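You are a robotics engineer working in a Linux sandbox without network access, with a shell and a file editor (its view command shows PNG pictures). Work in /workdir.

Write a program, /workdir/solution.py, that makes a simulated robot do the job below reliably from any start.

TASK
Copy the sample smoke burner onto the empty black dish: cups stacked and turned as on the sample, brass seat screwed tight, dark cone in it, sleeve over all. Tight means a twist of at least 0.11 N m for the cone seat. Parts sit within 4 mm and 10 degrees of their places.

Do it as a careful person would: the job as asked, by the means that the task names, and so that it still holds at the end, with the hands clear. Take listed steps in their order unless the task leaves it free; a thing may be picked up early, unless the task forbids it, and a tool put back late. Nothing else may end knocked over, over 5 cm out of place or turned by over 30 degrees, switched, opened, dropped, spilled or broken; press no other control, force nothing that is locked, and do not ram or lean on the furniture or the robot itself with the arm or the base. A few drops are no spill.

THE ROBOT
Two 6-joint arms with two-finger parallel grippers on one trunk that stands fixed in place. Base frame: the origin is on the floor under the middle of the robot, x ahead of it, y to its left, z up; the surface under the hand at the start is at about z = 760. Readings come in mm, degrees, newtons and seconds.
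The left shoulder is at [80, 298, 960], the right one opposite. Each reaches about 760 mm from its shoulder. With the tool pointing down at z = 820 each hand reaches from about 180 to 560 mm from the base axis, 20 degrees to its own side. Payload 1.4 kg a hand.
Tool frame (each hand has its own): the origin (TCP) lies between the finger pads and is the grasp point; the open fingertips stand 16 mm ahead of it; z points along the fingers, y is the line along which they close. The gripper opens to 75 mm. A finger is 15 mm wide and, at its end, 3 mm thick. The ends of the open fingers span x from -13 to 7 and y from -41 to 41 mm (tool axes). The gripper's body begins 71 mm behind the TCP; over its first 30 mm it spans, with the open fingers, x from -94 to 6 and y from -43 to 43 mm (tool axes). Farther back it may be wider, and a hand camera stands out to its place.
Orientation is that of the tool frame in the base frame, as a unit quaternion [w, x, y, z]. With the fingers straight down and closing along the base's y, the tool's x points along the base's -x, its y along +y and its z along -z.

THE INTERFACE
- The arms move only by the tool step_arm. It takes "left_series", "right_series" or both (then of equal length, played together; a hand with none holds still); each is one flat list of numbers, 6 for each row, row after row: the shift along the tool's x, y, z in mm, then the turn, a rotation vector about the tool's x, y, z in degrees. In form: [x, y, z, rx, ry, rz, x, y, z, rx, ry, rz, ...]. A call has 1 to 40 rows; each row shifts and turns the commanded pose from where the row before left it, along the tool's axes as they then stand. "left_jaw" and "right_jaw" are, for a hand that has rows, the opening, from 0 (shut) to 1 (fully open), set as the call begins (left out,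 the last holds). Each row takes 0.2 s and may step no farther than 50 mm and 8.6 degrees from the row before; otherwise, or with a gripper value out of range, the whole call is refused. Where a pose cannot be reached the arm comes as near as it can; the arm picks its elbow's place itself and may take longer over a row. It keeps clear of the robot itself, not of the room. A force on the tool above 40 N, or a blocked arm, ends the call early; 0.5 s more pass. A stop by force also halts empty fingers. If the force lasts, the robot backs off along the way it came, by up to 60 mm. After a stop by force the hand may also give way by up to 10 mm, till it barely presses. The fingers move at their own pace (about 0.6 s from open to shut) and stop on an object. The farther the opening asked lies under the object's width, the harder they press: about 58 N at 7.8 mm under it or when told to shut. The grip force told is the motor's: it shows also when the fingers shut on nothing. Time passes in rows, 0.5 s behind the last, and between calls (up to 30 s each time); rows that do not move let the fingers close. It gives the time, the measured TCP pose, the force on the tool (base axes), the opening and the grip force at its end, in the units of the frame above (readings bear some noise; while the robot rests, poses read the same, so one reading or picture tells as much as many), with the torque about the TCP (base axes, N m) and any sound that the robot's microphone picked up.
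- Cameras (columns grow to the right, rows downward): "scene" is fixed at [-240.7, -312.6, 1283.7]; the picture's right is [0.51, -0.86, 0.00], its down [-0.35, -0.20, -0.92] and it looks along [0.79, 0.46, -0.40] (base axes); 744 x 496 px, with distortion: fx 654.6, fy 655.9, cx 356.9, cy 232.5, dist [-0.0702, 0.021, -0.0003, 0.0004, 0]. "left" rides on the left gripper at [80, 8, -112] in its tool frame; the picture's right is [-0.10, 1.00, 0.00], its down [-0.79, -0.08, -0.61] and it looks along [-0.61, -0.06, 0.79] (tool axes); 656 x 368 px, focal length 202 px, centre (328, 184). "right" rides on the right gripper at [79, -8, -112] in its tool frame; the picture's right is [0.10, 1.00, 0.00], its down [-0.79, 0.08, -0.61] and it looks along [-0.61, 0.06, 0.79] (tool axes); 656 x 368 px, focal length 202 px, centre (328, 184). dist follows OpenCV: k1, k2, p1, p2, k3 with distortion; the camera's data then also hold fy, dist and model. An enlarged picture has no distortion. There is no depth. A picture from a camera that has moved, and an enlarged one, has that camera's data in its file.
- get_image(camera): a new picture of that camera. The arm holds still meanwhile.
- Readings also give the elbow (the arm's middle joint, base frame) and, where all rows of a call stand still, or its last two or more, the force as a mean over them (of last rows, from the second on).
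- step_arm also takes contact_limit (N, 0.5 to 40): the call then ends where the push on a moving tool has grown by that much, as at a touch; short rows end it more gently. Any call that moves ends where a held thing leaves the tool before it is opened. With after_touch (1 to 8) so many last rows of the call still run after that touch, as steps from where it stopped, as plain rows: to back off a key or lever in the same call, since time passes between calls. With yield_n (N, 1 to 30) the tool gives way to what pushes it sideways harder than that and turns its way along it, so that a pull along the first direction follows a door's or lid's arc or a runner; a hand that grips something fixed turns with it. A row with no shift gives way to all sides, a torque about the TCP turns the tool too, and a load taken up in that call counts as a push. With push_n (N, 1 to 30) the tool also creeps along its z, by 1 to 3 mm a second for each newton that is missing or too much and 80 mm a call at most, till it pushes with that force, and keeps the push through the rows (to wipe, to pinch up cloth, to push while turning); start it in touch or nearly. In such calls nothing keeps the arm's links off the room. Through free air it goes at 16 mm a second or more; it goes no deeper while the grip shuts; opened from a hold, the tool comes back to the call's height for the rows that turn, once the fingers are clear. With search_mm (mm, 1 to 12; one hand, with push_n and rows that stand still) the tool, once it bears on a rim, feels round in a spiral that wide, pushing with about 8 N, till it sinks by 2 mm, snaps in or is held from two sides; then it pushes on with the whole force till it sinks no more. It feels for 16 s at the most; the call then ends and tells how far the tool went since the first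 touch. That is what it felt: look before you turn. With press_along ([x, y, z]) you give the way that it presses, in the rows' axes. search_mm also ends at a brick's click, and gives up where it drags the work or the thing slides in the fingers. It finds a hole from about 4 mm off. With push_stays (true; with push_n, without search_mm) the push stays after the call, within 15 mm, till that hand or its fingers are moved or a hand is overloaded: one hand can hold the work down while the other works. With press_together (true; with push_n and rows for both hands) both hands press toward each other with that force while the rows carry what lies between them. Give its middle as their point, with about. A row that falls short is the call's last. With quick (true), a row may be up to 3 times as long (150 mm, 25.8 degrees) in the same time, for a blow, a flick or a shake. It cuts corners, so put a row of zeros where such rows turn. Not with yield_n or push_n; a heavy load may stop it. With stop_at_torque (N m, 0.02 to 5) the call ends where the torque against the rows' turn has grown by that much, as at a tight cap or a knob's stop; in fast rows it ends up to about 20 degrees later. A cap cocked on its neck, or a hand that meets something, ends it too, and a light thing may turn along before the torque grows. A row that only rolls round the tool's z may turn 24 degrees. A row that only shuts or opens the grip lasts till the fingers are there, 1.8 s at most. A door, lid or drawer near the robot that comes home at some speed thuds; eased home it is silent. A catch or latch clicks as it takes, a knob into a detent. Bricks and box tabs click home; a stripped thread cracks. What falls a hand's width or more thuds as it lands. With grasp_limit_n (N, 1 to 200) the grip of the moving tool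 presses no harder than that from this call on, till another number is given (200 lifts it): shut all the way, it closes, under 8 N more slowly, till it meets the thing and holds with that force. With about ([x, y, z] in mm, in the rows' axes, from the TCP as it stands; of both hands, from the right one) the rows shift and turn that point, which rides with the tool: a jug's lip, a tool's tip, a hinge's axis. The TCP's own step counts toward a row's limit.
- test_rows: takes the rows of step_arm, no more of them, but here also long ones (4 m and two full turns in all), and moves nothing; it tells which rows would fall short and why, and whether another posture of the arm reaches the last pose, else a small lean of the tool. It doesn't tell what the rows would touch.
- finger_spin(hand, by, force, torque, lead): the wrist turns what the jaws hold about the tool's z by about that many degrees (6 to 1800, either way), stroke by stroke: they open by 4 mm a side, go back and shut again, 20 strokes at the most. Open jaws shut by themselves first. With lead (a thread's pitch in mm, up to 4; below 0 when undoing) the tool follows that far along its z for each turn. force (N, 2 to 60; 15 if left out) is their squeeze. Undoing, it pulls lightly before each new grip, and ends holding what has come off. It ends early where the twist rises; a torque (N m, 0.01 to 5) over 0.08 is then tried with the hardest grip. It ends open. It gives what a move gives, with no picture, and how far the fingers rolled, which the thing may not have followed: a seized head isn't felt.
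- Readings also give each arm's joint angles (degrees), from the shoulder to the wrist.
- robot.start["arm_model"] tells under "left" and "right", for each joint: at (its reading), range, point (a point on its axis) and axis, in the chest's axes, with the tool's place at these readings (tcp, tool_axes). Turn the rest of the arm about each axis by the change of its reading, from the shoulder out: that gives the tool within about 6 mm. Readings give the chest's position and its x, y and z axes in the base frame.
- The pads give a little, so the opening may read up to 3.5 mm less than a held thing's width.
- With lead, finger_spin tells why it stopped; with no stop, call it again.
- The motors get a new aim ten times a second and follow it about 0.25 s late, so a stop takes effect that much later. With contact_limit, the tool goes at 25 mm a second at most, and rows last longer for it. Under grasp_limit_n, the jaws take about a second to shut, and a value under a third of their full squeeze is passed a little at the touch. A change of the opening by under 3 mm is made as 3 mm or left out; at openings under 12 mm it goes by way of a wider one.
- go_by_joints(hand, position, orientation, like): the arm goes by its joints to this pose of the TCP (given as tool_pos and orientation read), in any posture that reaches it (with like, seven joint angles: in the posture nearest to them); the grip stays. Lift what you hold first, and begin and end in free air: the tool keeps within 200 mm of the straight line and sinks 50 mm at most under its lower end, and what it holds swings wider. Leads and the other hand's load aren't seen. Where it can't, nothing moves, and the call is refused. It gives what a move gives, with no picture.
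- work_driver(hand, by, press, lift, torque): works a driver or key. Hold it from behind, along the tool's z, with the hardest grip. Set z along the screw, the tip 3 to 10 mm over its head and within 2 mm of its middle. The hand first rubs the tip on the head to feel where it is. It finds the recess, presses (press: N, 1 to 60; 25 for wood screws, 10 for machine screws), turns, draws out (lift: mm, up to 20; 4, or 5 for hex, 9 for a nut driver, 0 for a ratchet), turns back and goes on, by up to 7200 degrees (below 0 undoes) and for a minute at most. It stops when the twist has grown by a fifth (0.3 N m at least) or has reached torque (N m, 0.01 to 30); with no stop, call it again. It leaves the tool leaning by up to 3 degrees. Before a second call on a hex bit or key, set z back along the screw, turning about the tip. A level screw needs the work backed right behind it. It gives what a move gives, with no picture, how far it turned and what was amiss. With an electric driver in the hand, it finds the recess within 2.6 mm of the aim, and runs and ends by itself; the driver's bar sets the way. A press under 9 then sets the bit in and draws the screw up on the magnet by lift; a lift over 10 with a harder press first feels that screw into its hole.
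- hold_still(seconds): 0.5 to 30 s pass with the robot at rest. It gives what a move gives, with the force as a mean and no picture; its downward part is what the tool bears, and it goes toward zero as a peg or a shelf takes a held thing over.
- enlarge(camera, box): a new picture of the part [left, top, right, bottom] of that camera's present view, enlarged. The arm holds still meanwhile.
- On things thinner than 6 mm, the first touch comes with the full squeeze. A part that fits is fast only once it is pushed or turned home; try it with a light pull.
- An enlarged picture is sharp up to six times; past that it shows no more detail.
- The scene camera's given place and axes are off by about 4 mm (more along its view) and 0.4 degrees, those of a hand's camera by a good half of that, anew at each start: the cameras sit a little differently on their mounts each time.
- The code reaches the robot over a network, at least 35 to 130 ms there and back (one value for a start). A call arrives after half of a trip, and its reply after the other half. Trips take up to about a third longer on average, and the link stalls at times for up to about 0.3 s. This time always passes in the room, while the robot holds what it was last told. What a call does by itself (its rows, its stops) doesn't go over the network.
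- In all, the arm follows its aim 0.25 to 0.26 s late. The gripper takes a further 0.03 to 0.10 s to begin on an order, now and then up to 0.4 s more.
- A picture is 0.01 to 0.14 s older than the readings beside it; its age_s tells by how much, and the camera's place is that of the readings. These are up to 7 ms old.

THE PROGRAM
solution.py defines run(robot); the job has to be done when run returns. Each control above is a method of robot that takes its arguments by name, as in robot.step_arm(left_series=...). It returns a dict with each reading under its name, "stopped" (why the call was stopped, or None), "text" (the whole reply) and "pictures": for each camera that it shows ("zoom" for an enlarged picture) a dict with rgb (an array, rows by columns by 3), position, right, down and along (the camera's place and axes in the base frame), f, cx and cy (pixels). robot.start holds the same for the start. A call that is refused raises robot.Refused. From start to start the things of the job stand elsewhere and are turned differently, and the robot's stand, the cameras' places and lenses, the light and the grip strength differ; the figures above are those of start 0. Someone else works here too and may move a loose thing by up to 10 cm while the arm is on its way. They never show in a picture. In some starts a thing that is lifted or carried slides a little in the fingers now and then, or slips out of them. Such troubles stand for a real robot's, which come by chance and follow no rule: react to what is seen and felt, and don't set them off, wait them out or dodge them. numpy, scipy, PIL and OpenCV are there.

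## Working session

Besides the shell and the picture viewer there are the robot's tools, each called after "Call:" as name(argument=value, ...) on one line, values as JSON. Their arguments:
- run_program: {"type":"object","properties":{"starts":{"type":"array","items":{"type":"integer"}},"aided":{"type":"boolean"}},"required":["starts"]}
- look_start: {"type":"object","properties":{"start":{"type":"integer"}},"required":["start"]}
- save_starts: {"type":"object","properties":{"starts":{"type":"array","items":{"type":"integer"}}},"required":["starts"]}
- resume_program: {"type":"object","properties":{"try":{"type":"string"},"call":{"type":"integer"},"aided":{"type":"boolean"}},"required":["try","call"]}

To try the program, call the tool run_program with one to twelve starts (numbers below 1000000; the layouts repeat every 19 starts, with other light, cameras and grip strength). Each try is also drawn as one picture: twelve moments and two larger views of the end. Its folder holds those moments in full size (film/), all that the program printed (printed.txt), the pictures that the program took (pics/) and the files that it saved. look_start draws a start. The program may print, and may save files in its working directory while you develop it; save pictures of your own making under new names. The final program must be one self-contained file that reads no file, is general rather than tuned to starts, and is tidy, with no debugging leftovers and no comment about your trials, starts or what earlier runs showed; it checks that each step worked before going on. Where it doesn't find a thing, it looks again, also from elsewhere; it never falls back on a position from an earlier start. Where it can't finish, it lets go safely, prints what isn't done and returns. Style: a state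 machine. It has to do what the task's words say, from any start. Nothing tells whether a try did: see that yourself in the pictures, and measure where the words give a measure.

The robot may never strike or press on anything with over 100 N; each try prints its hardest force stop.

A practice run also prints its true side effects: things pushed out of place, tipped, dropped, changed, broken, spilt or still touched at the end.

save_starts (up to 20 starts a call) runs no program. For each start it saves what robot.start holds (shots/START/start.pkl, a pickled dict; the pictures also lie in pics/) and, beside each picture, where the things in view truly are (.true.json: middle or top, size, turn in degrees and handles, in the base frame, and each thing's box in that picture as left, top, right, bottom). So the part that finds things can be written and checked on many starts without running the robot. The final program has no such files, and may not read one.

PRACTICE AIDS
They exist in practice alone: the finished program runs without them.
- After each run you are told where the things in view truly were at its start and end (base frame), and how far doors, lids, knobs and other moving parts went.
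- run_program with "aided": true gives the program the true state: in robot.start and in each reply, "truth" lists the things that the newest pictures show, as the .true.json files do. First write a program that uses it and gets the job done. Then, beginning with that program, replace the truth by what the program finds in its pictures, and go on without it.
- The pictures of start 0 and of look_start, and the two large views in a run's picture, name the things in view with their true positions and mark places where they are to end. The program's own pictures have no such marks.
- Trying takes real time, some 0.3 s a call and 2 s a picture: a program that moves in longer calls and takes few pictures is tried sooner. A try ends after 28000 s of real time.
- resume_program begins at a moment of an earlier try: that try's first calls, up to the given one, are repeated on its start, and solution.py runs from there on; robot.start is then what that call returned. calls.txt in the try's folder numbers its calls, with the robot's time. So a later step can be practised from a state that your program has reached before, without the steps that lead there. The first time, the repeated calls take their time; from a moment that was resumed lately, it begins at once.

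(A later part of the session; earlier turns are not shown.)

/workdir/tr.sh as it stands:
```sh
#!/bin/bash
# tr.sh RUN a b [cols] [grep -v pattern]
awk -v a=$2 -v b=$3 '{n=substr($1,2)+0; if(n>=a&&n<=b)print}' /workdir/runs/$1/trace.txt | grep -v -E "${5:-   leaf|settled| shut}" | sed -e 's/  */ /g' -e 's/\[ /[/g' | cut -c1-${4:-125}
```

```bash
cd /workdir && ./tr.sh 017_start18 0 93 130 | grep -E "sample|dish|==" | cut -c1-118 | tail -32; ./tr.sh 017_start9 0 502 130 | grep -E "cone" | cut -c1-118
```

```text
#38 r sample NO sup 0.30 n170 col 0.24 d [-2.3 -1.4 -17.3 -0.0] at [641.7 232.6 766.7] h -0 lean 1.5 
#39 r sample NO sup 0.28 n170 col 0.28 d [-7.2 4.4 -11.2 -0.0] at [636.8 220.4 772.8] h -0 lean 1.0 
#40 r sample NO sup 0.37 n121 col 0.34 d [-6.1 3.2 -8.0 -0.0] at [627.9 281.2 776.0] h -0 lean 1.0 
#54 r dish OK sup 0.81 n64 col 0.00 d [-0.4 -0.9 -5.4 -0.0] at [426.7 91.7 754.6] h -7 lean 0.8 
#57 cand sample []
#62 r dish OK sup 0.92 n215 col 0.58 d [-2.4 -4.5 -1.7 -1.8] at [430.2 85.9 758.3] h -10 lean 0.5 
#67 cand sample []
#67 == search t 52
#70 cand sample []
#71 cand sample []
#72 cand sample []
#73 cand sample []
#74 cand sample []
#75 cand sample [(456, 248)]
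#76 l sample OK sup 0.79 n108 col 0.54 d [8.4 -8.2 0.1 2.8] at [464.4 239.8 784.1] h 3 lean 4.6 
#76 == read_sample t 61
#78 l sample NO sup 0.36 n146 col 0.10 d [12.4 36.9 -11.3 0.0] at [475.0 277.4 772.7] h 3 lean 5.3 
#79 l sample NO sup 0.44 n148 col 0.17 d [11.1 35.6 -14.3 -2.0] at [473.8 276.0 769.7] h 1 lean 6.2 
#79 >> read_sample: the sample is not where it was
#79 == recover t 68
#81 == search t 70
#83 l sample NO sup 0.60 n148 col 0.27 d [12.7 23.8 7.3 0.0] at [475.9 264.3 791.3] h 3 lean 2.8 
#84 cand sample [(528, -364), (548, -310), (552, -376), (542, -338)]
#85 l sample NO sup 0.31 n170 col 0.38 d [-3.4 1.4 1.9 0.0] at [524.6 -362.8 785.9] h 3 lean 1.5 
#86 l sample NO sup 0.31 n170 col 0.33 d [10.4 -10.8 14.0 0.0] at [558.9 -320.2 798.0] h 3 lean 1.8 
#87 l sample NO sup 0.31 n171 col 0.35 d [-20.3 -9.7 -10.9 -0.0] at [532.2 -386.7 773.1] h 3 lean 0.9 
#89 l sample OK sup 0.82 n164 col 0.43 d [1.8 8.4 5.7 2.2] at [465.8 248.3 789.7] h 5 lean 3.9 
#89 == read_sample t 78
#91 l sample NO sup 0.54 n144 col 0.37 d [16.1 17.4 2.8 -2.1] at [480.3 267.0 786.8] h 3 lean 6.1 
#92 l sample NO sup 0.54 n144 col 0.33 d [16.0 16.1 2.3 -2.1] at [480.3 265.7 786.3] h 3 lean 5.6 
#92 >> read_sample: the sample is not where it was
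#92 == recover t 83
#16 cand cone [(418, -316), (406, -278), (386, -60)]
#17 l cone NO sup 0.33 n60 col 0.03 d [9.8 -2.2 0.9 -0.0] at [427.8 -318.2 760.9] h -0 lean 0.2 
#18 l cone NO sup 0.31 n60 col 0.03 d [-3.3 3.5 -0.7 0.0] at [402.7 -274.5 759.3] h 0 lean 0.1 
#19 l cone NO sup 0.21 n60 col 0.00 d [6.9 5.8 0.1 -0.0] at [392.9 -54.2 760.1] h -0 lean 0.2 
#26 cand cone [(394, 324), (446, -110)]
#27 l cone NO sup 0.31 n60 col 0.29 d [2.5 2.6 0.3 -0.1] at [396.5 326.6 760.3] h -0 lean 0.1 
#28 l cone NO sup 0.19 n60 col 0.00 d [-3.3 7.4 -0.6 0.0] at [442.7 -102.6 759.4] h 0 lean 0.3 
#34 cand cone [(202, 188), (392, 214), (410, 210), (392, 338)]
#35 l cone OK sup 0.83 n60 col 1.00 d [0.5 -0.1 0.2 0.4] at [202.5 187.9 760.2] h 0 lean 0.5 
#491 grip cone left tilt 0
#493 l cone NO sup 0.57 n60 col 0.76 d [-0.5 -0.3 0.2 -0.1] at [201.5 186.5 760.2] h 1 lean 0.9 
#494 l cone NO sup 0.57 n60 col 0.76 d [-0.4 -0.1 -0.1 0.2] at [201.7 186.7 759.9] h 1 lean 0.8 
#494 >> fetch: the cone is not where it was
#498 l cone OK sup 0.90 n60 col 1.00 d [-1.1 0.9 0.2 0.2] at [200.9 187.7 760.2] h 1 lean 0.2 
#498 grip cone left tilt 0
#500 l cone NO sup 0.50 n60 col 0.76 d [0.8 -1.3 0.1 0.1] at [201.8 186.4 760.1] h 1 lean 0.7 
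#501 l cone NO sup 0.53 n60 col 0.76 d [0.8 -0.6 0.1 0.1] at [201.7 187.1 760.1] h 1 lean 0.5 
#501 >> fetch: the cone is not where it was
```

```bash
cd /workdir && wc -l p*.py devhook.py && cat p1_geom.py && cat p3_arm.py
```

```text
   146 p1_geom.py
   301 p2_vision.py
   107 p2b_search.py
   383 p3_arm.py
   343 p4_bench.py
   146 p5_plan.py
   571 p6_job.py
    16 pc.py
    11 pf.py
    75 devhook.py
  2099 total
"""Builds a copy of the sample smoke burner on the empty dish.

Lengths are in mm and angles in degrees; poses are 4 x 4 matrices. A thing's frame stands at the middle
of its foot with z up; for a cup that is the foot of its hub, and x points to its leaf.
"""
import itertools
from collections import Counter
from contextlib import suppress
from dataclasses import dataclass

import cv2
import numpy as np
from scipy.optimize import least_squares
from scipy.spatial.transform import Rotation

# ---------------------------------------------------------------------------------------------------
# The things
# ---------------------------------------------------------------------------------------------------

TABLE = 760.0
DISH_RADIUS, DISH_INNER, DISH_HEIGHT, DISH_FLOOR = 67.0, 62.8, 19.5, 8.0
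BOSS_RADIUS, BOSS_TOP = 12.0, 17.6
POST_HALF, POST_SHOULDER, STUD_RADIUS, POST_TOP = 4.0, 85.4, 3.0, 99.0
HUB_RADIUS, HUB_HEIGHT, HOLE_HALF, LEAF_HEIGHT = 11.0, 24.0, 4.3, 11.0
LEAVES = {"green cup": (29.0, 21.0), "teal cup": (26.0, 18.0), "pink cup": (23.0, 15.5)}  # offset, radius
SEAT_RADIUS, SEAT_INNER, SEAT_HEIGHT, SEAT_NECK, SEAT_FLOOR = 14.5, 11.1, 19.0, 7.0, 14.6
CONE_RADIUS, CONE_HEIGHT = 8.65, 31.5
CONE_PROFILE = [(7.4, 0.0), (CONE_RADIUS, 1.9), (3.5, 29.2), (1.8, CONE_HEIGHT)]  # radius, height
SLEEVE_RADIUS, SLEEVE_WALL, SLEEVE_HEIGHT, SLEEVE_BAND = 58.2, 3.0, 140.0, 5.0
SLEEVE_WEIGHT = 2.5  # N
PLINTH_HEIGHT, PLINTH_HALF = 24.0, 68.0
STACK_TOP = BOSS_TOP + len(LEAVES) * HUB_HEIGHT


# ---------------------------------------------------------------------------------------------------
# Poses and kinematics (all of it works on stacks of poses, too)
# ---------------------------------------------------------------------------------------------------

X, Y, Z = range(3)
inv = np.linalg.inv
norm = np.linalg.norm


def shift(x=0.0, y=0.0, z=0.0):
    step = np.stack(np.broadcast_arrays(x, y, z), -1)
    pose = np.tile(np.eye(4), step.shape[:-1] + (1, 1))
    pose[..., :3, 3] = step
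    return pose


def spin(axis, degrees):
    angle = np.radians(np.asarray(degrees, float))
    pose = np.tile(np.eye(4), angle.shape + (1, 1))
    i, j = (axis + 1) % 3, (axis + 2) % 3
    pose[..., i, i] = pose[..., j, j] = np.cos(angle)
    pose[..., j, i], pose[..., i, j] = np.sin(angle), -np.sin(angle)
    return pose


def from_step(step):
    """The pose of a step: a shift followed by a rotation vector."""
    pose = shift(*step[:3])
    pose[:3, :3] = Rotation.from_rotvec(step[3:], degrees=True).as_matrix()
    return pose


def to_step(pose):
    return np.concatenate([pose[..., :3, 3], Rotation.from_matrix(pose[..., :3, :3]).as_rotvec(degrees=True)], -1)


def carry(pose, points):
    return np.asarray(points) @ np.swapaxes(pose[..., :3, :3], -1, -2) + pose[..., None, :3, 3]


def wrap(angle, period=360.0):
    return (angle + period / 2) % period - period / 2


def bearing(vector):
    return np.degrees(np.arctan2(vector[..., 1], vector[..., 0]))


def heading(pose):
    return bearing(pose[..., :3, 0])


def lean(pose):
    return np.degrees(np.arccos(np.clip(pose[..., 2, 2], -1, 1)))


def upright(pose):
    return shift(*pose[:3, 3]) @ spin(Z, heading(pose))


def between(a, b, shares):
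    """Poses along the straight way from a to b."""
    turn = to_step(inv(a) @ b)[3:]
    return np.array([shift(*(s * (b - a)[:3, 3])) @ a @ from_step(np.r_[0, 0, 0, s * turn]) for s in shares])


FINGERS_DOWN = spin(Y, 180)
JOINT_RANGE = np.array([[-148, 148], [-88, 118], [38, 175], [-88, 88], [-88, 88], [-118, 118]])
SHOULDER_OUT, UPPER_ARM, FOREARM, WRIST_LINK, CRANK, HAND = 20.0, 264.0, (245.0, 60.0), 74.0, 44.0, 166.3


def tool_pose(point, yaw, tilt):
    """Fingers down with the camera behind them, seen along yaw; tilt leans the fingertips forward."""
    return shift(*np.moveaxis(np.asarray(point, float), -1, 0)) @ spin(Z, yaw) @ spin(Y, -tilt) @ FINGERS_DOWN


def links(base, joints):
    """The poses of the elbow, the wrist and the tool."""
    q = np.moveaxis(np.asarray(joints, float), -1, 0)
    elbow = shift(*base) @ spin(Z, q[0]) @ shift(SHOULDER_OUT) @ spin(Y, q[1]) @ shift(z=UPPER_ARM)
    wrist = elbow @ spin(Y, q[2] - 90) @ shift(FOREARM[0], 0, FOREARM[1]) @ spin(Y, q[3] - 90)
    hand = wrist @ shift(z=-WRIST_LINK) @ spin(X, q[4]) @ spin(Z, q[5])
    return elbow, wrist, hand @ shift(-CRANK, 0, -HAND) @ FINGERS_DOWN


def forward(base, joints):
    return links(base, joints)[-1]


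def inverse(base, tool, least_elbow=0.0):
    """The joint angles of a tool pose; out of reach, the elbow comes out straight, beyond its range."""
    hand = tool @ FINGERS_DOWN @ shift(CRANK, 0, HAND)
    arm = hand[..., :3, 3] - base
    swing = bearing(arm)
    m = spin(Z, -swing) @ hand
    pitch = np.arctan2(m[..., 0, 2], m[..., 2, 2])
    out = norm(arm[..., :2], axis=-1) - SHOULDER_OUT + WRIST_LINK * np.sin(pitch)
    up = arm[..., 2] + WRIST_LINK * np.cos(pitch)
    fore, kink = np.hypot(*FOREARM), np.arctan2(FOREARM[1], FOREARM[0])
    bend = np.arccos(np.clip((out ** 2 + up ** 2 - UPPER_ARM ** 2 - fore ** 2) / (2 * UPPER_ARM * fore), -1, 1))
    bend = np.maximum(bend, np.radians(least_elbow) - kink)
    shoulder = np.arctan2(out, up) - np.arctan2(fore * np.sin(bend), UPPER_ARM + fore * np.cos(bend))
    elbow = bend + kink
    rest = [shoulder, elbow, pitch + np.pi - shoulder - elbow, -np.arcsin(np.clip(m[..., 1, 2], -1, 1)),
            np.arctan2(m[..., 1, 0], m[..., 1, 1])]
    return np.stack([swing, *np.degrees(rest)], -1)


def joint_margin(joints):
    return np.minimum(joints - JOINT_RANGE[:, 0], JOINT_RANGE[:, 1] - joints).min(-1)


# ---------------------------------------------------------------------------------------------------
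# The arms
# ---------------------------------------------------------------------------------------------------

HANDS = ("left", "right")
FULL_GAP = 75.0
PAD = 10.0  # the part of the pads that grips lies this far ahead of the TCP
STIFFNESS = np.array([80, 80, 80, 10, 10, 10])  # of the joints, in N m per radian
PICTURE_SIZE = np.array([656, 368])
ERROR_SPREAD = np.array([0.8, 0.8, 1.0, 3, 2, 2.5, 1, 0.6, 0.7, 15, 6, 6, 0.7, 1.0])  # of an arm's model of errors


class Setback(Exception):
    """A step did not work; the job looks at how things stand and goes on from there."""


def joint_errors(joints, model):
    """What the joints' readings miss: six offsets, and the sag of the three joints that bear the weight."""
    q = np.radians(joints)
    fore = np.sin(q[..., 1] + q[..., 2] - np.arctan2(FOREARM[1], FOREARM[0]))
    loads = [0.5 * (np.sin(q[..., 1]) + fore) - 0.7, fore - 0.9, -np.sin(q[..., 1:4].sum(-1)) + 0.3]
    return model[:6] + np.stack([0 * fore, *(k * load for k, load in zip(model[6:9], loads)), 0 * fore, 0 * fore], -1)


def footing(base, model):
    """How an arm's foot is shifted and tilted from where it is said to be."""
    return shift(*base) @ from_step(np.r_[model[9:], 0]) @ shift(*-base)


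def body_spheres(gap):
    """Spheres (x, y, z, radius) that cover the gripper and its camera, in the tool's frame."""
    finger = np.array([[3, 2, 12, 4], [-4, 2, 12, 4], [1, 2, 3, 6], [-10, 2, 3, 6], [-1, 4, -12, 8], [-22, 3, -11, 7],
                       [-3, 9, -30, 11], [-22, 9, -30, 11], [-41, 6, -29, 9], [-7, 16, -52, 15], [-33, 16, -52, 15],
                       [-60, 14, -52, 14], [-83, 14, -60, 12]]) + [0, gap / 2, 0, 0]
    body = [[x, y, -84, 21] for x in (-13, -44, -75) for y in (-26, 0, 26)]
    motor = [[-44, 0, -118, 35], [-44, 0, -148, 35], [-44, 0, -178, 38], [-80, 0, -110, 20]]
    camera = [[x, 0, -124, 12] for x in (5, 25, 45, 65)] + [[87, 0, -121, 26]]
    return np.concatenate([finger, finger * [1, -1, 1, 1], body, motor, camera])


def load_spheres(name):
    """Spheres that cover a carried thing, in its own frame."""
    if name == "sleeve":
        return np.array([[*piece[0], 10] for z in (8, 40, 70, 100, 130) for radius, count in ((50, 24), (30, 9), (10, 3))
                         for piece in ring(radius, z, count)])
    spheres = []
    for x, radius, z0, z1 in solids(name):
        small = min(radius, (z1 - z0) / 2)
        spheres += [[*piece[0], small + 1] for piece in ring(radius - small, (z0 + z1) / 2, 8, x)]
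    return np.array(spheres)


def eased(count):
    """Shares of a way that starts and ends gently."""
    share = np.arange(1, count + 1) / count
    return share if count < 3 else 0.35 * share + 0.65 * (1 - np.cos(np.pi * share)) / 2


class Arm:
    """One arm and its camera. Poses are true ones unless they are called readings."""

    def __init__(self, robot, hand):
        self.robot, self.hand = robot, hand
        start = robot.start
        x, y, _ = np.add(start["chest position"], start["arm_model"][hand]["point"][0])
        self.base = np.array([x, y, start["chest position"][2] + start["arm_model"][hand]["point"][1][2]])
        self.side = np.sign(y)
        self.model = 0 * ERROR_SPREAD
        self.load = self.held = None
        self.note(start)
        self.aim = self.command = self.reading
        self.opening, self.push = self.gap, 0.0
        self.wide = Picture.of(start["pictures"][hand])
        self.told_mount = inv(self.reading) @ camera_pose(start["pictures"][hand])
        self.mount = self.told_mount

    def note(self, reply):
        w, x, y, z = reply[self.hand + "_orientation"]
        self.reading = shift(*reply[self.hand + "_tool_pos"])
        self.reading[:3, :3] = Rotation.from_quat([x, y, z, w]).as_matrix()
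        self.gap = reply[self.hand + "_finger_gap"]
        self.force, self.torque = (np.array(reply[self.hand + key]) for key in ("_ft_force", "_torque"))

    def true_pose(self, reading, model=None):
        joints, model = inverse(self.base, reading), self.model if model is None else model
        return footing(self.base, model) @ forward(self.base, joints + joint_errors(joints, model))

    def joints_for(self, pose):
        joints = inverse(self.base, inv(footing(self.base, self.model)) @ pose)
        return joints - joint_errors(joints - joint_errors(joints, self.model), self.model)

    @property
    def pose(self):
        return self.true_pose(self.reading)

    @property
    def camera(self):
        return self.pose @ self.mount

    @property
    def cargo(self):
        return (self.load, self.held) if self.load else None

    @property
    def load_pose(self):
        return self.pose @ self.held

    @property
    def load_aim(self):
        return (self.true_pose(self.aim) @ self.held)[:3, 3]

    @property
    def twist(self):
        """The torque with which the held thing resists being turned clockwise about the upright."""
        return self.torque[2] + np.cross((self.pose - self.load_pose)[:3, 3] / 1000, self.force)[2]

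    @property
    def bearing_down(self):
        """About the force with which the soft joints press down, judged from how far the aim lies below the tool."""
        return (self.reading - self.aim)[2, 3] * 0.4 * (475 / norm(self.pose[:2, 3] - self.base[:2])) ** 2

    def centred(self, pose):
        """A thing's pose in the tool once the fingers have shut on its middle."""
        held = inv(self.pose) @ pose
        held[1, 3] -= (held @ shift(z=15))[1, 3]
        return held

    def take(self, name, pose):
        self.load, self.held = name, inv(self.pose) @ pose if name == "sleeve" else self.centred(pose)

    def azimuth(self, point):
        return bearing(np.asarray(point) - self.base)

    def spheres(self, poses, gap=None, load=None):
        """Centres and radii of spheres that cover the hand, the forearm and a load (name, pose in the tool)."""
        spheres = body_spheres(self.opening if gap is None else gap)
        if load is not None:
            carried = load_spheres(load[0])
            spheres = np.concatenate([spheres, np.c_[carry(load[1], carried[:, :3]), carried[:, 3]]])
        elbow, wrist, _ = links(self.base, inverse(self.base, poses))
        motor = carry(wrist, [[48, 0, -WRIST_LINK], [74, 0, -WRIST_LINK]])
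        forearm = wrist[..., None, :3, 3] + np.linspace(0, 1, 4)[:, None] * (elbow - wrist)[..., None, :3, 3]
        centres = np.concatenate([carry(poses, spheres[:, :3]), motor, forearm], -2)
        return centres.astype(np.float32), np.r_[spheres[:, 3], 2 * [39], 4 * [50]].astype(np.float32)

    def clearance(self, poses, obstacles, gap=None, load=None):
        """How far the hand and a load stay from upright cylinders (x, y, radius, top), and the hand from the table."""
        centres, radii = self.spheres(poses, gap, load)
        least = np.where(np.arange(len(radii)) < len(body_spheres(0)), centres[..., 2] - TABLE + 5, 1e3)
        for x, y, radius, top in np.asarray(obstacles, np.float32):
            aside = np.hypot(centres[..., 0] - x, centres[..., 1] - y) - radius
            least = np.minimum(least, np.hypot(np.maximum(aside, 0), np.maximum(centres[..., 2] - top, 0)))
        return (least - radii).min(-1)

    def distance(self, poses, other):
        """How far the arm stays from another arm's spheres."""
        centres, radii = self.spheres(poses)
        apart = norm(centres[..., None, :] - other[0].reshape(-1, 3), axis=-1)
        return (apart - radii[:, None] - np.resize(other[1], apart.shape[-1])).min((-1, -2))

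    def margin(self, poses):
        return joint_margin(self.joints_for(poses))

    def attainable(self, poses):
        """The poses, or where the joints do not reach them, poses nearby."""
        joints = inverse(self.base, inv(footing(self.base, self.model)) @ poses, JOINT_RANGE[2, 0] + 4)
        errors = joint_errors(joints, self.model)
        joints = np.clip(joints - errors, *(JOINT_RANGE + [2.5, -2.5]).T) + errors
        return footing(self.base, self.model) @ forward(self.base, joints)

    # Moving

    def commands(self, aims, pushes):
        """The aims, changed so that the soft joints push straight down with the given forces, or below 0 lift."""
        joints, point = inverse(self.base, aims), (self.held if self.load else shift(z=PAD))[:, 3]
        moved = forward(self.base, joints[:, None] + 0.01 * np.eye(6)) - forward(self.base, joints)[:, None]
        levers = (moved @ point)[..., 2] / np.radians(0.01) / 1000
        pushing = forward(self.base, joints - np.degrees(pushes[:, None] * levers / STIFFNESS))
        return np.where(pushes[:, None, None] != 0, pushing, aims)

    def play(self, readings, still=0, opening=None, push=None, **options):
        """Aims at the given readings row by row. Returns why the arm stopped early, if it did."""
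        aims = np.array([self.aim, *readings])
        pushes = np.linspace(self.push, self.push if push is None else push, len(aims))
        commands = np.concatenate([[self.command], self.commands(aims, pushes)[1:]])
        aims, pushes, commands = (np.concatenate([part, part[[-1] * still]]) for part in (aims, pushes, commands))
        rows = to_step(inv(commands[:-1]) @ commands[1:]).round(4)
        if opening is not None:
            self.opening = opening
            options[self.hand + "_jaw"] = float(np.clip(opening / FULL_GAP, 0, 1))
        for first in range(0, len(rows), 40):
            part = rows[first:first + 40]
            reply = self.robot.step_arm(**{self.hand + "_series": part.ravel().tolist()}, **options)
            self.note(reply)
            if reply["stopped"] or any("out of reach" in key for key in reply):
                self.aim, self.command, self.push = self.reading, self.reading, 0.0
                return reply["stopped"] or "out of reach"
            self.aim, self.command, self.push = (rowwise[first + len(part)] for rowwise in (aims, commands, pushes))
        return None

    def readings_for(self, poses):
        return forward(self.base, self.joints_for(np.asarray(poses)))

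    def drive(self, readings, **options):
        stop = self.play(readings, **options)
        if stop:
            raise Setback(f"the {self.hand} arm stopped early ({stop})")

    def follow(self, poses, **options):
        """Aims at poses that lie a row apart."""
        self.drive(self.readings_for(poses), **options)

    def straight(self, goal, pace=20.0, start=None):
        """Poses on the straight way to the goal, about pace mm apart at the most."""
        start = self.true_pose(self.aim) if start is None else start
        step = to_step(inv(start) @ goal)
        rows = max(norm(step[:3]) / pace, norm(step[3:]) / min(7.0, pace))
        return between(start, goal, eased(int(1.4 * rows) + 1))

    def sweep(self, goal, pace=30.0, start=None):
        """Poses on the way to the goal along which the joints turn evenly."""
        a, b = inverse(self.base, self.true_pose(self.aim) if start is None else start), inverse(self.base, goal)
        way = forward(self.base, np.linspace(a, b, 13))
        steps = to_step(inv(way[:-1]) @ way[1:])
        rows = 12 * max(norm(steps[:, :3], axis=1).max() / pace, norm(steps[:, 3:], axis=1).max() / min(7.5, pace / 3))
        return forward(self.base, a + eased(int(1.4 * rows) + 1)[:, None] * (b - a))

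    def circle(self, centre, turn, rise=0.0, pace=7.0):
        """Poses that take the aim round an upright axis."""
        shares = eased(int(1.3 * abs(turn) / pace) + 1)
        x, y, _ = centre
        return shift(x, y, rise * shares) @ spin(Z, turn * shares) @ shift(-x, -y) @ self.true_pose(self.aim)

    def rise(self, height, pace=8.0, **options):
        """Moves up, as straight as the joints allow."""
        self.follow(self.attainable(self.straight(shift(z=height) @ self.true_pose(self.aim), pace)), **options)

    def press(self, force):
        """Pushes down with the force from now on."""
        if force != self.push:
            self.drive([self.aim] * (int(abs(force - self.push) / 1.5) + 1), still=1, push=force)

    def nudge(self, goal, gain=1.0, pace=4.0, **options):
        """Shifts the aim by what the joints still lack of the goal."""
        lack = self.joints_for(goal) - inverse(self.base, self.reading)
        aim = forward(self.base, inverse(self.base, self.aim) + gain * lack)
        step = to_step(inv(self.aim) @ aim)
        rows = int(max(norm(step[:3]) / pace, norm(step[3:]) / 4)) + 1
        self.drive(between(self.aim, aim, eased(rows)), **options)

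    def miss(self, goal):
        return to_step(inv(goal) @ self.pose)

    def settle(self, goal, within=1.0, tries=5):
        """Corrects until the soft joints have come to the goal."""
        first = self.aim
        for _ in range(tries):
            miss = self.miss(goal)
            if norm(miss[:3]) < within and norm(miss[3:]) < 0.6 * within:
                break
            if norm((self.aim - first)[:3, 3]) > 22 and norm(miss[:3]) > 4:
                self.drive(between(self.aim, first, eased(5)))
                raise Setback(f"something is in the {self.hand} hand's way")
            self.nudge(goal, 0.8)

    def lower(self, height, centre=None, stride=12.0):
        """Lowers the load until its foot is at the height or rests, and returns how far it stays above.

        The joints stick and slip, so on the way it is steered back to the centre, also while it bears on an edge."""
        centre, steered, rests = self.load_pose[:2, 3] if centre is None else centre, np.zeros(2), 0
        for _ in range(60):
            lack, aside = self.load_pose[2, 3] - height, centre - self.load_pose[:2, 3]
            resting = self.bearing_down > (4.0 if lack > 1.2 else 2.0)
            rests = (rests + 1) * resting
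            if lack < -1.5 or resting and (lack < 1.2 or rests > 5 or norm(aside) < 0.5):
                break
            steer = np.clip(steered + 0.6 * aside, -7, 7) - steered
            drop = 0 if resting else np.clip(lack + 3, 3, stride) / (3 if norm(aside) > 1.3 else 1)
            self.follow(self.straight(shift(*steer, -drop) @ self.true_pose(self.aim), 3), still=1)
            steered += steer
        return lack

    def reach(self, goal, within, pace, **options):
        self.nudge(goal, pace=pace, **options)
        self.settle(goal, within)

    def open(self, gap):
        self.play([], still=2 + int(abs(gap - self.gap) / 25), opening=gap)

    def shut(self, force):
        self.play([], still=1, opening=0.0, grasp_limit_n=force)
        self.play([], still=2)

    # Looking

    def look(self, points=None, zoom=6.0):
        """A picture enlarged on the given points, or the whole view. It also renews the reading."""
        box = None
        if points is not None:
            pixels = self.wide.project(carry(inv(self.camera), points)).clip(0, PICTURE_SIZE)
            size = PICTURE_SIZE * max(1 / zoom, (np.ptp(pixels, axis=0) / PICTURE_SIZE).max())
            corner = ((pixels.min(0) + pixels.max(0) - size) / 2).clip(0, PICTURE_SIZE - size)
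            box = [int(round(value)) for value in (*corner, *(corner + size))]
        if box is None or box[2] - box[0] > 0.9 * PICTURE_SIZE[0]:
            shot = self.robot.get_image(camera=self.hand)["pictures"][self.hand]
        else:
            shot = self.robot.enlarge(camera=self.hand, box=box)["pictures"]["zoom"]
        self.reading = camera_pose(shot) @ inv(self.told_mount)
        return Picture.of(shot)

    def view(self, points=None, others=()):
        """As look, with this gripper and those of the other arms covered."""
        picture = self.look(points)
        for arm in (self, *others):
            for hull in gripper_hulls(arm.gap):
                corners = carry(inv(self.camera) @ arm.pose, hull)
                if arm is self or corners[:, 2].min() > 20:
                    picture.cover(corners)
        return picture

    def tiles(self):
        """Points that mark out overlapping parts of the camera's view."""
        for column, row in itertools.product((0, 0.3, 0.6), (0, 0.32)):
            pixels = (np.array([[0, 0], [0.4, 0.4]]) + [column, row]) * PICTURE_SIZE
            yield carry(self.camera, [300 * self.wide.ray(pixel) for pixel in pixels])

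    def sees(self, points):
        """Which of the points lie in the camera's view, clear of the gripper."""
        picture = Picture(self.wide.rgb, self.wide.focal, self.wide.centre)
        for hull in gripper_hulls(self.gap):
            picture.cover(carry(inv(self.mount), hull))
        return picture.shows(picture.project(carry(inv(self.camera), points)))

    def find_mount(self):
        """Measures, from the outline of the empty fingers, where the camera sits on the hand."""
        outline = finger_outline(self.gap)
        picture = self.look(carry(self.pose, outline[:, 0]), zoom=3.0)
        fit = fit_outline([picture], lambda eye: outline, [inv(self.told_mount)], [2, 2, 2, 0.15, 0.15, 0.15])
        if fit.support > 0.6:
            self.mount = inv(fit.pose)
        return fit.support > 0.6


class Calibration:
    """Finds the arms' joint errors from things that were seen standing upright on the table."""

    def __init__(self, arms):
        self.arms, self.sightings = arms, []

    def count(self, arm):
        return sum(sighting[0] == self.arms.index(arm) for sighting in self.sightings)

    def add(self, arm, fit, landmark, foot):
        """Sightings with the same landmark are of a thing that has not moved in between."""
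        spread = np.sqrt(np.diag(fit.covariance))
        self.sightings.append((self.arms.index(arm), arm.reading, fit.pose, landmark, foot,
                               0.7 + 0.7 * norm(spread[:3]), 0.2 + 1.5 * spread[3:5].max()))
        self.solve()

    def solve(self):
        hands, readings, seen, landmarks, feet, places, leans = (np.array(part) for part in zip(*self.sightings))
        same = (landmarks[:, None] == landmarks) / places ** 2
        same /= same.sum(1, keepdims=True)
        typical = [tool_pose([400, 200 * arm.side, 850], 0, 0) for arm in self.arms]

        def misfits(models):
            things, priors = np.empty_like(seen), []
            for index, (arm, model) in enumerate(zip(self.arms, models.reshape(2, -1))):
                mine = hands == index
                things[mine] = arm.true_pose(readings[mine], model) @ arm.mount @ seen[mine]
                priors += [model / ERROR_SPREAD,
                           (arm.true_pose(typical[index], model) - typical[index])[:3, 3] / [2.5, 4, 3]]
            spots = things[:, :2, 3]
            return np.concatenate([(things[:, :2, 2] / np.radians(leans)[:, None]).ravel(),
                                   ((spots - same @ spots) / places[:, None]).ravel(),
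                                   (things[:, 2, 3] - feet) / places, *priors])

        models = least_squares(misfits, np.concatenate([arm.model for arm in self.arms]), loss="soft_l1",
                               f_scale=1.5, max_nfev=12).x
        for arm, model in zip(self.arms, models.reshape(2, -1)):
            arm.model = model
```

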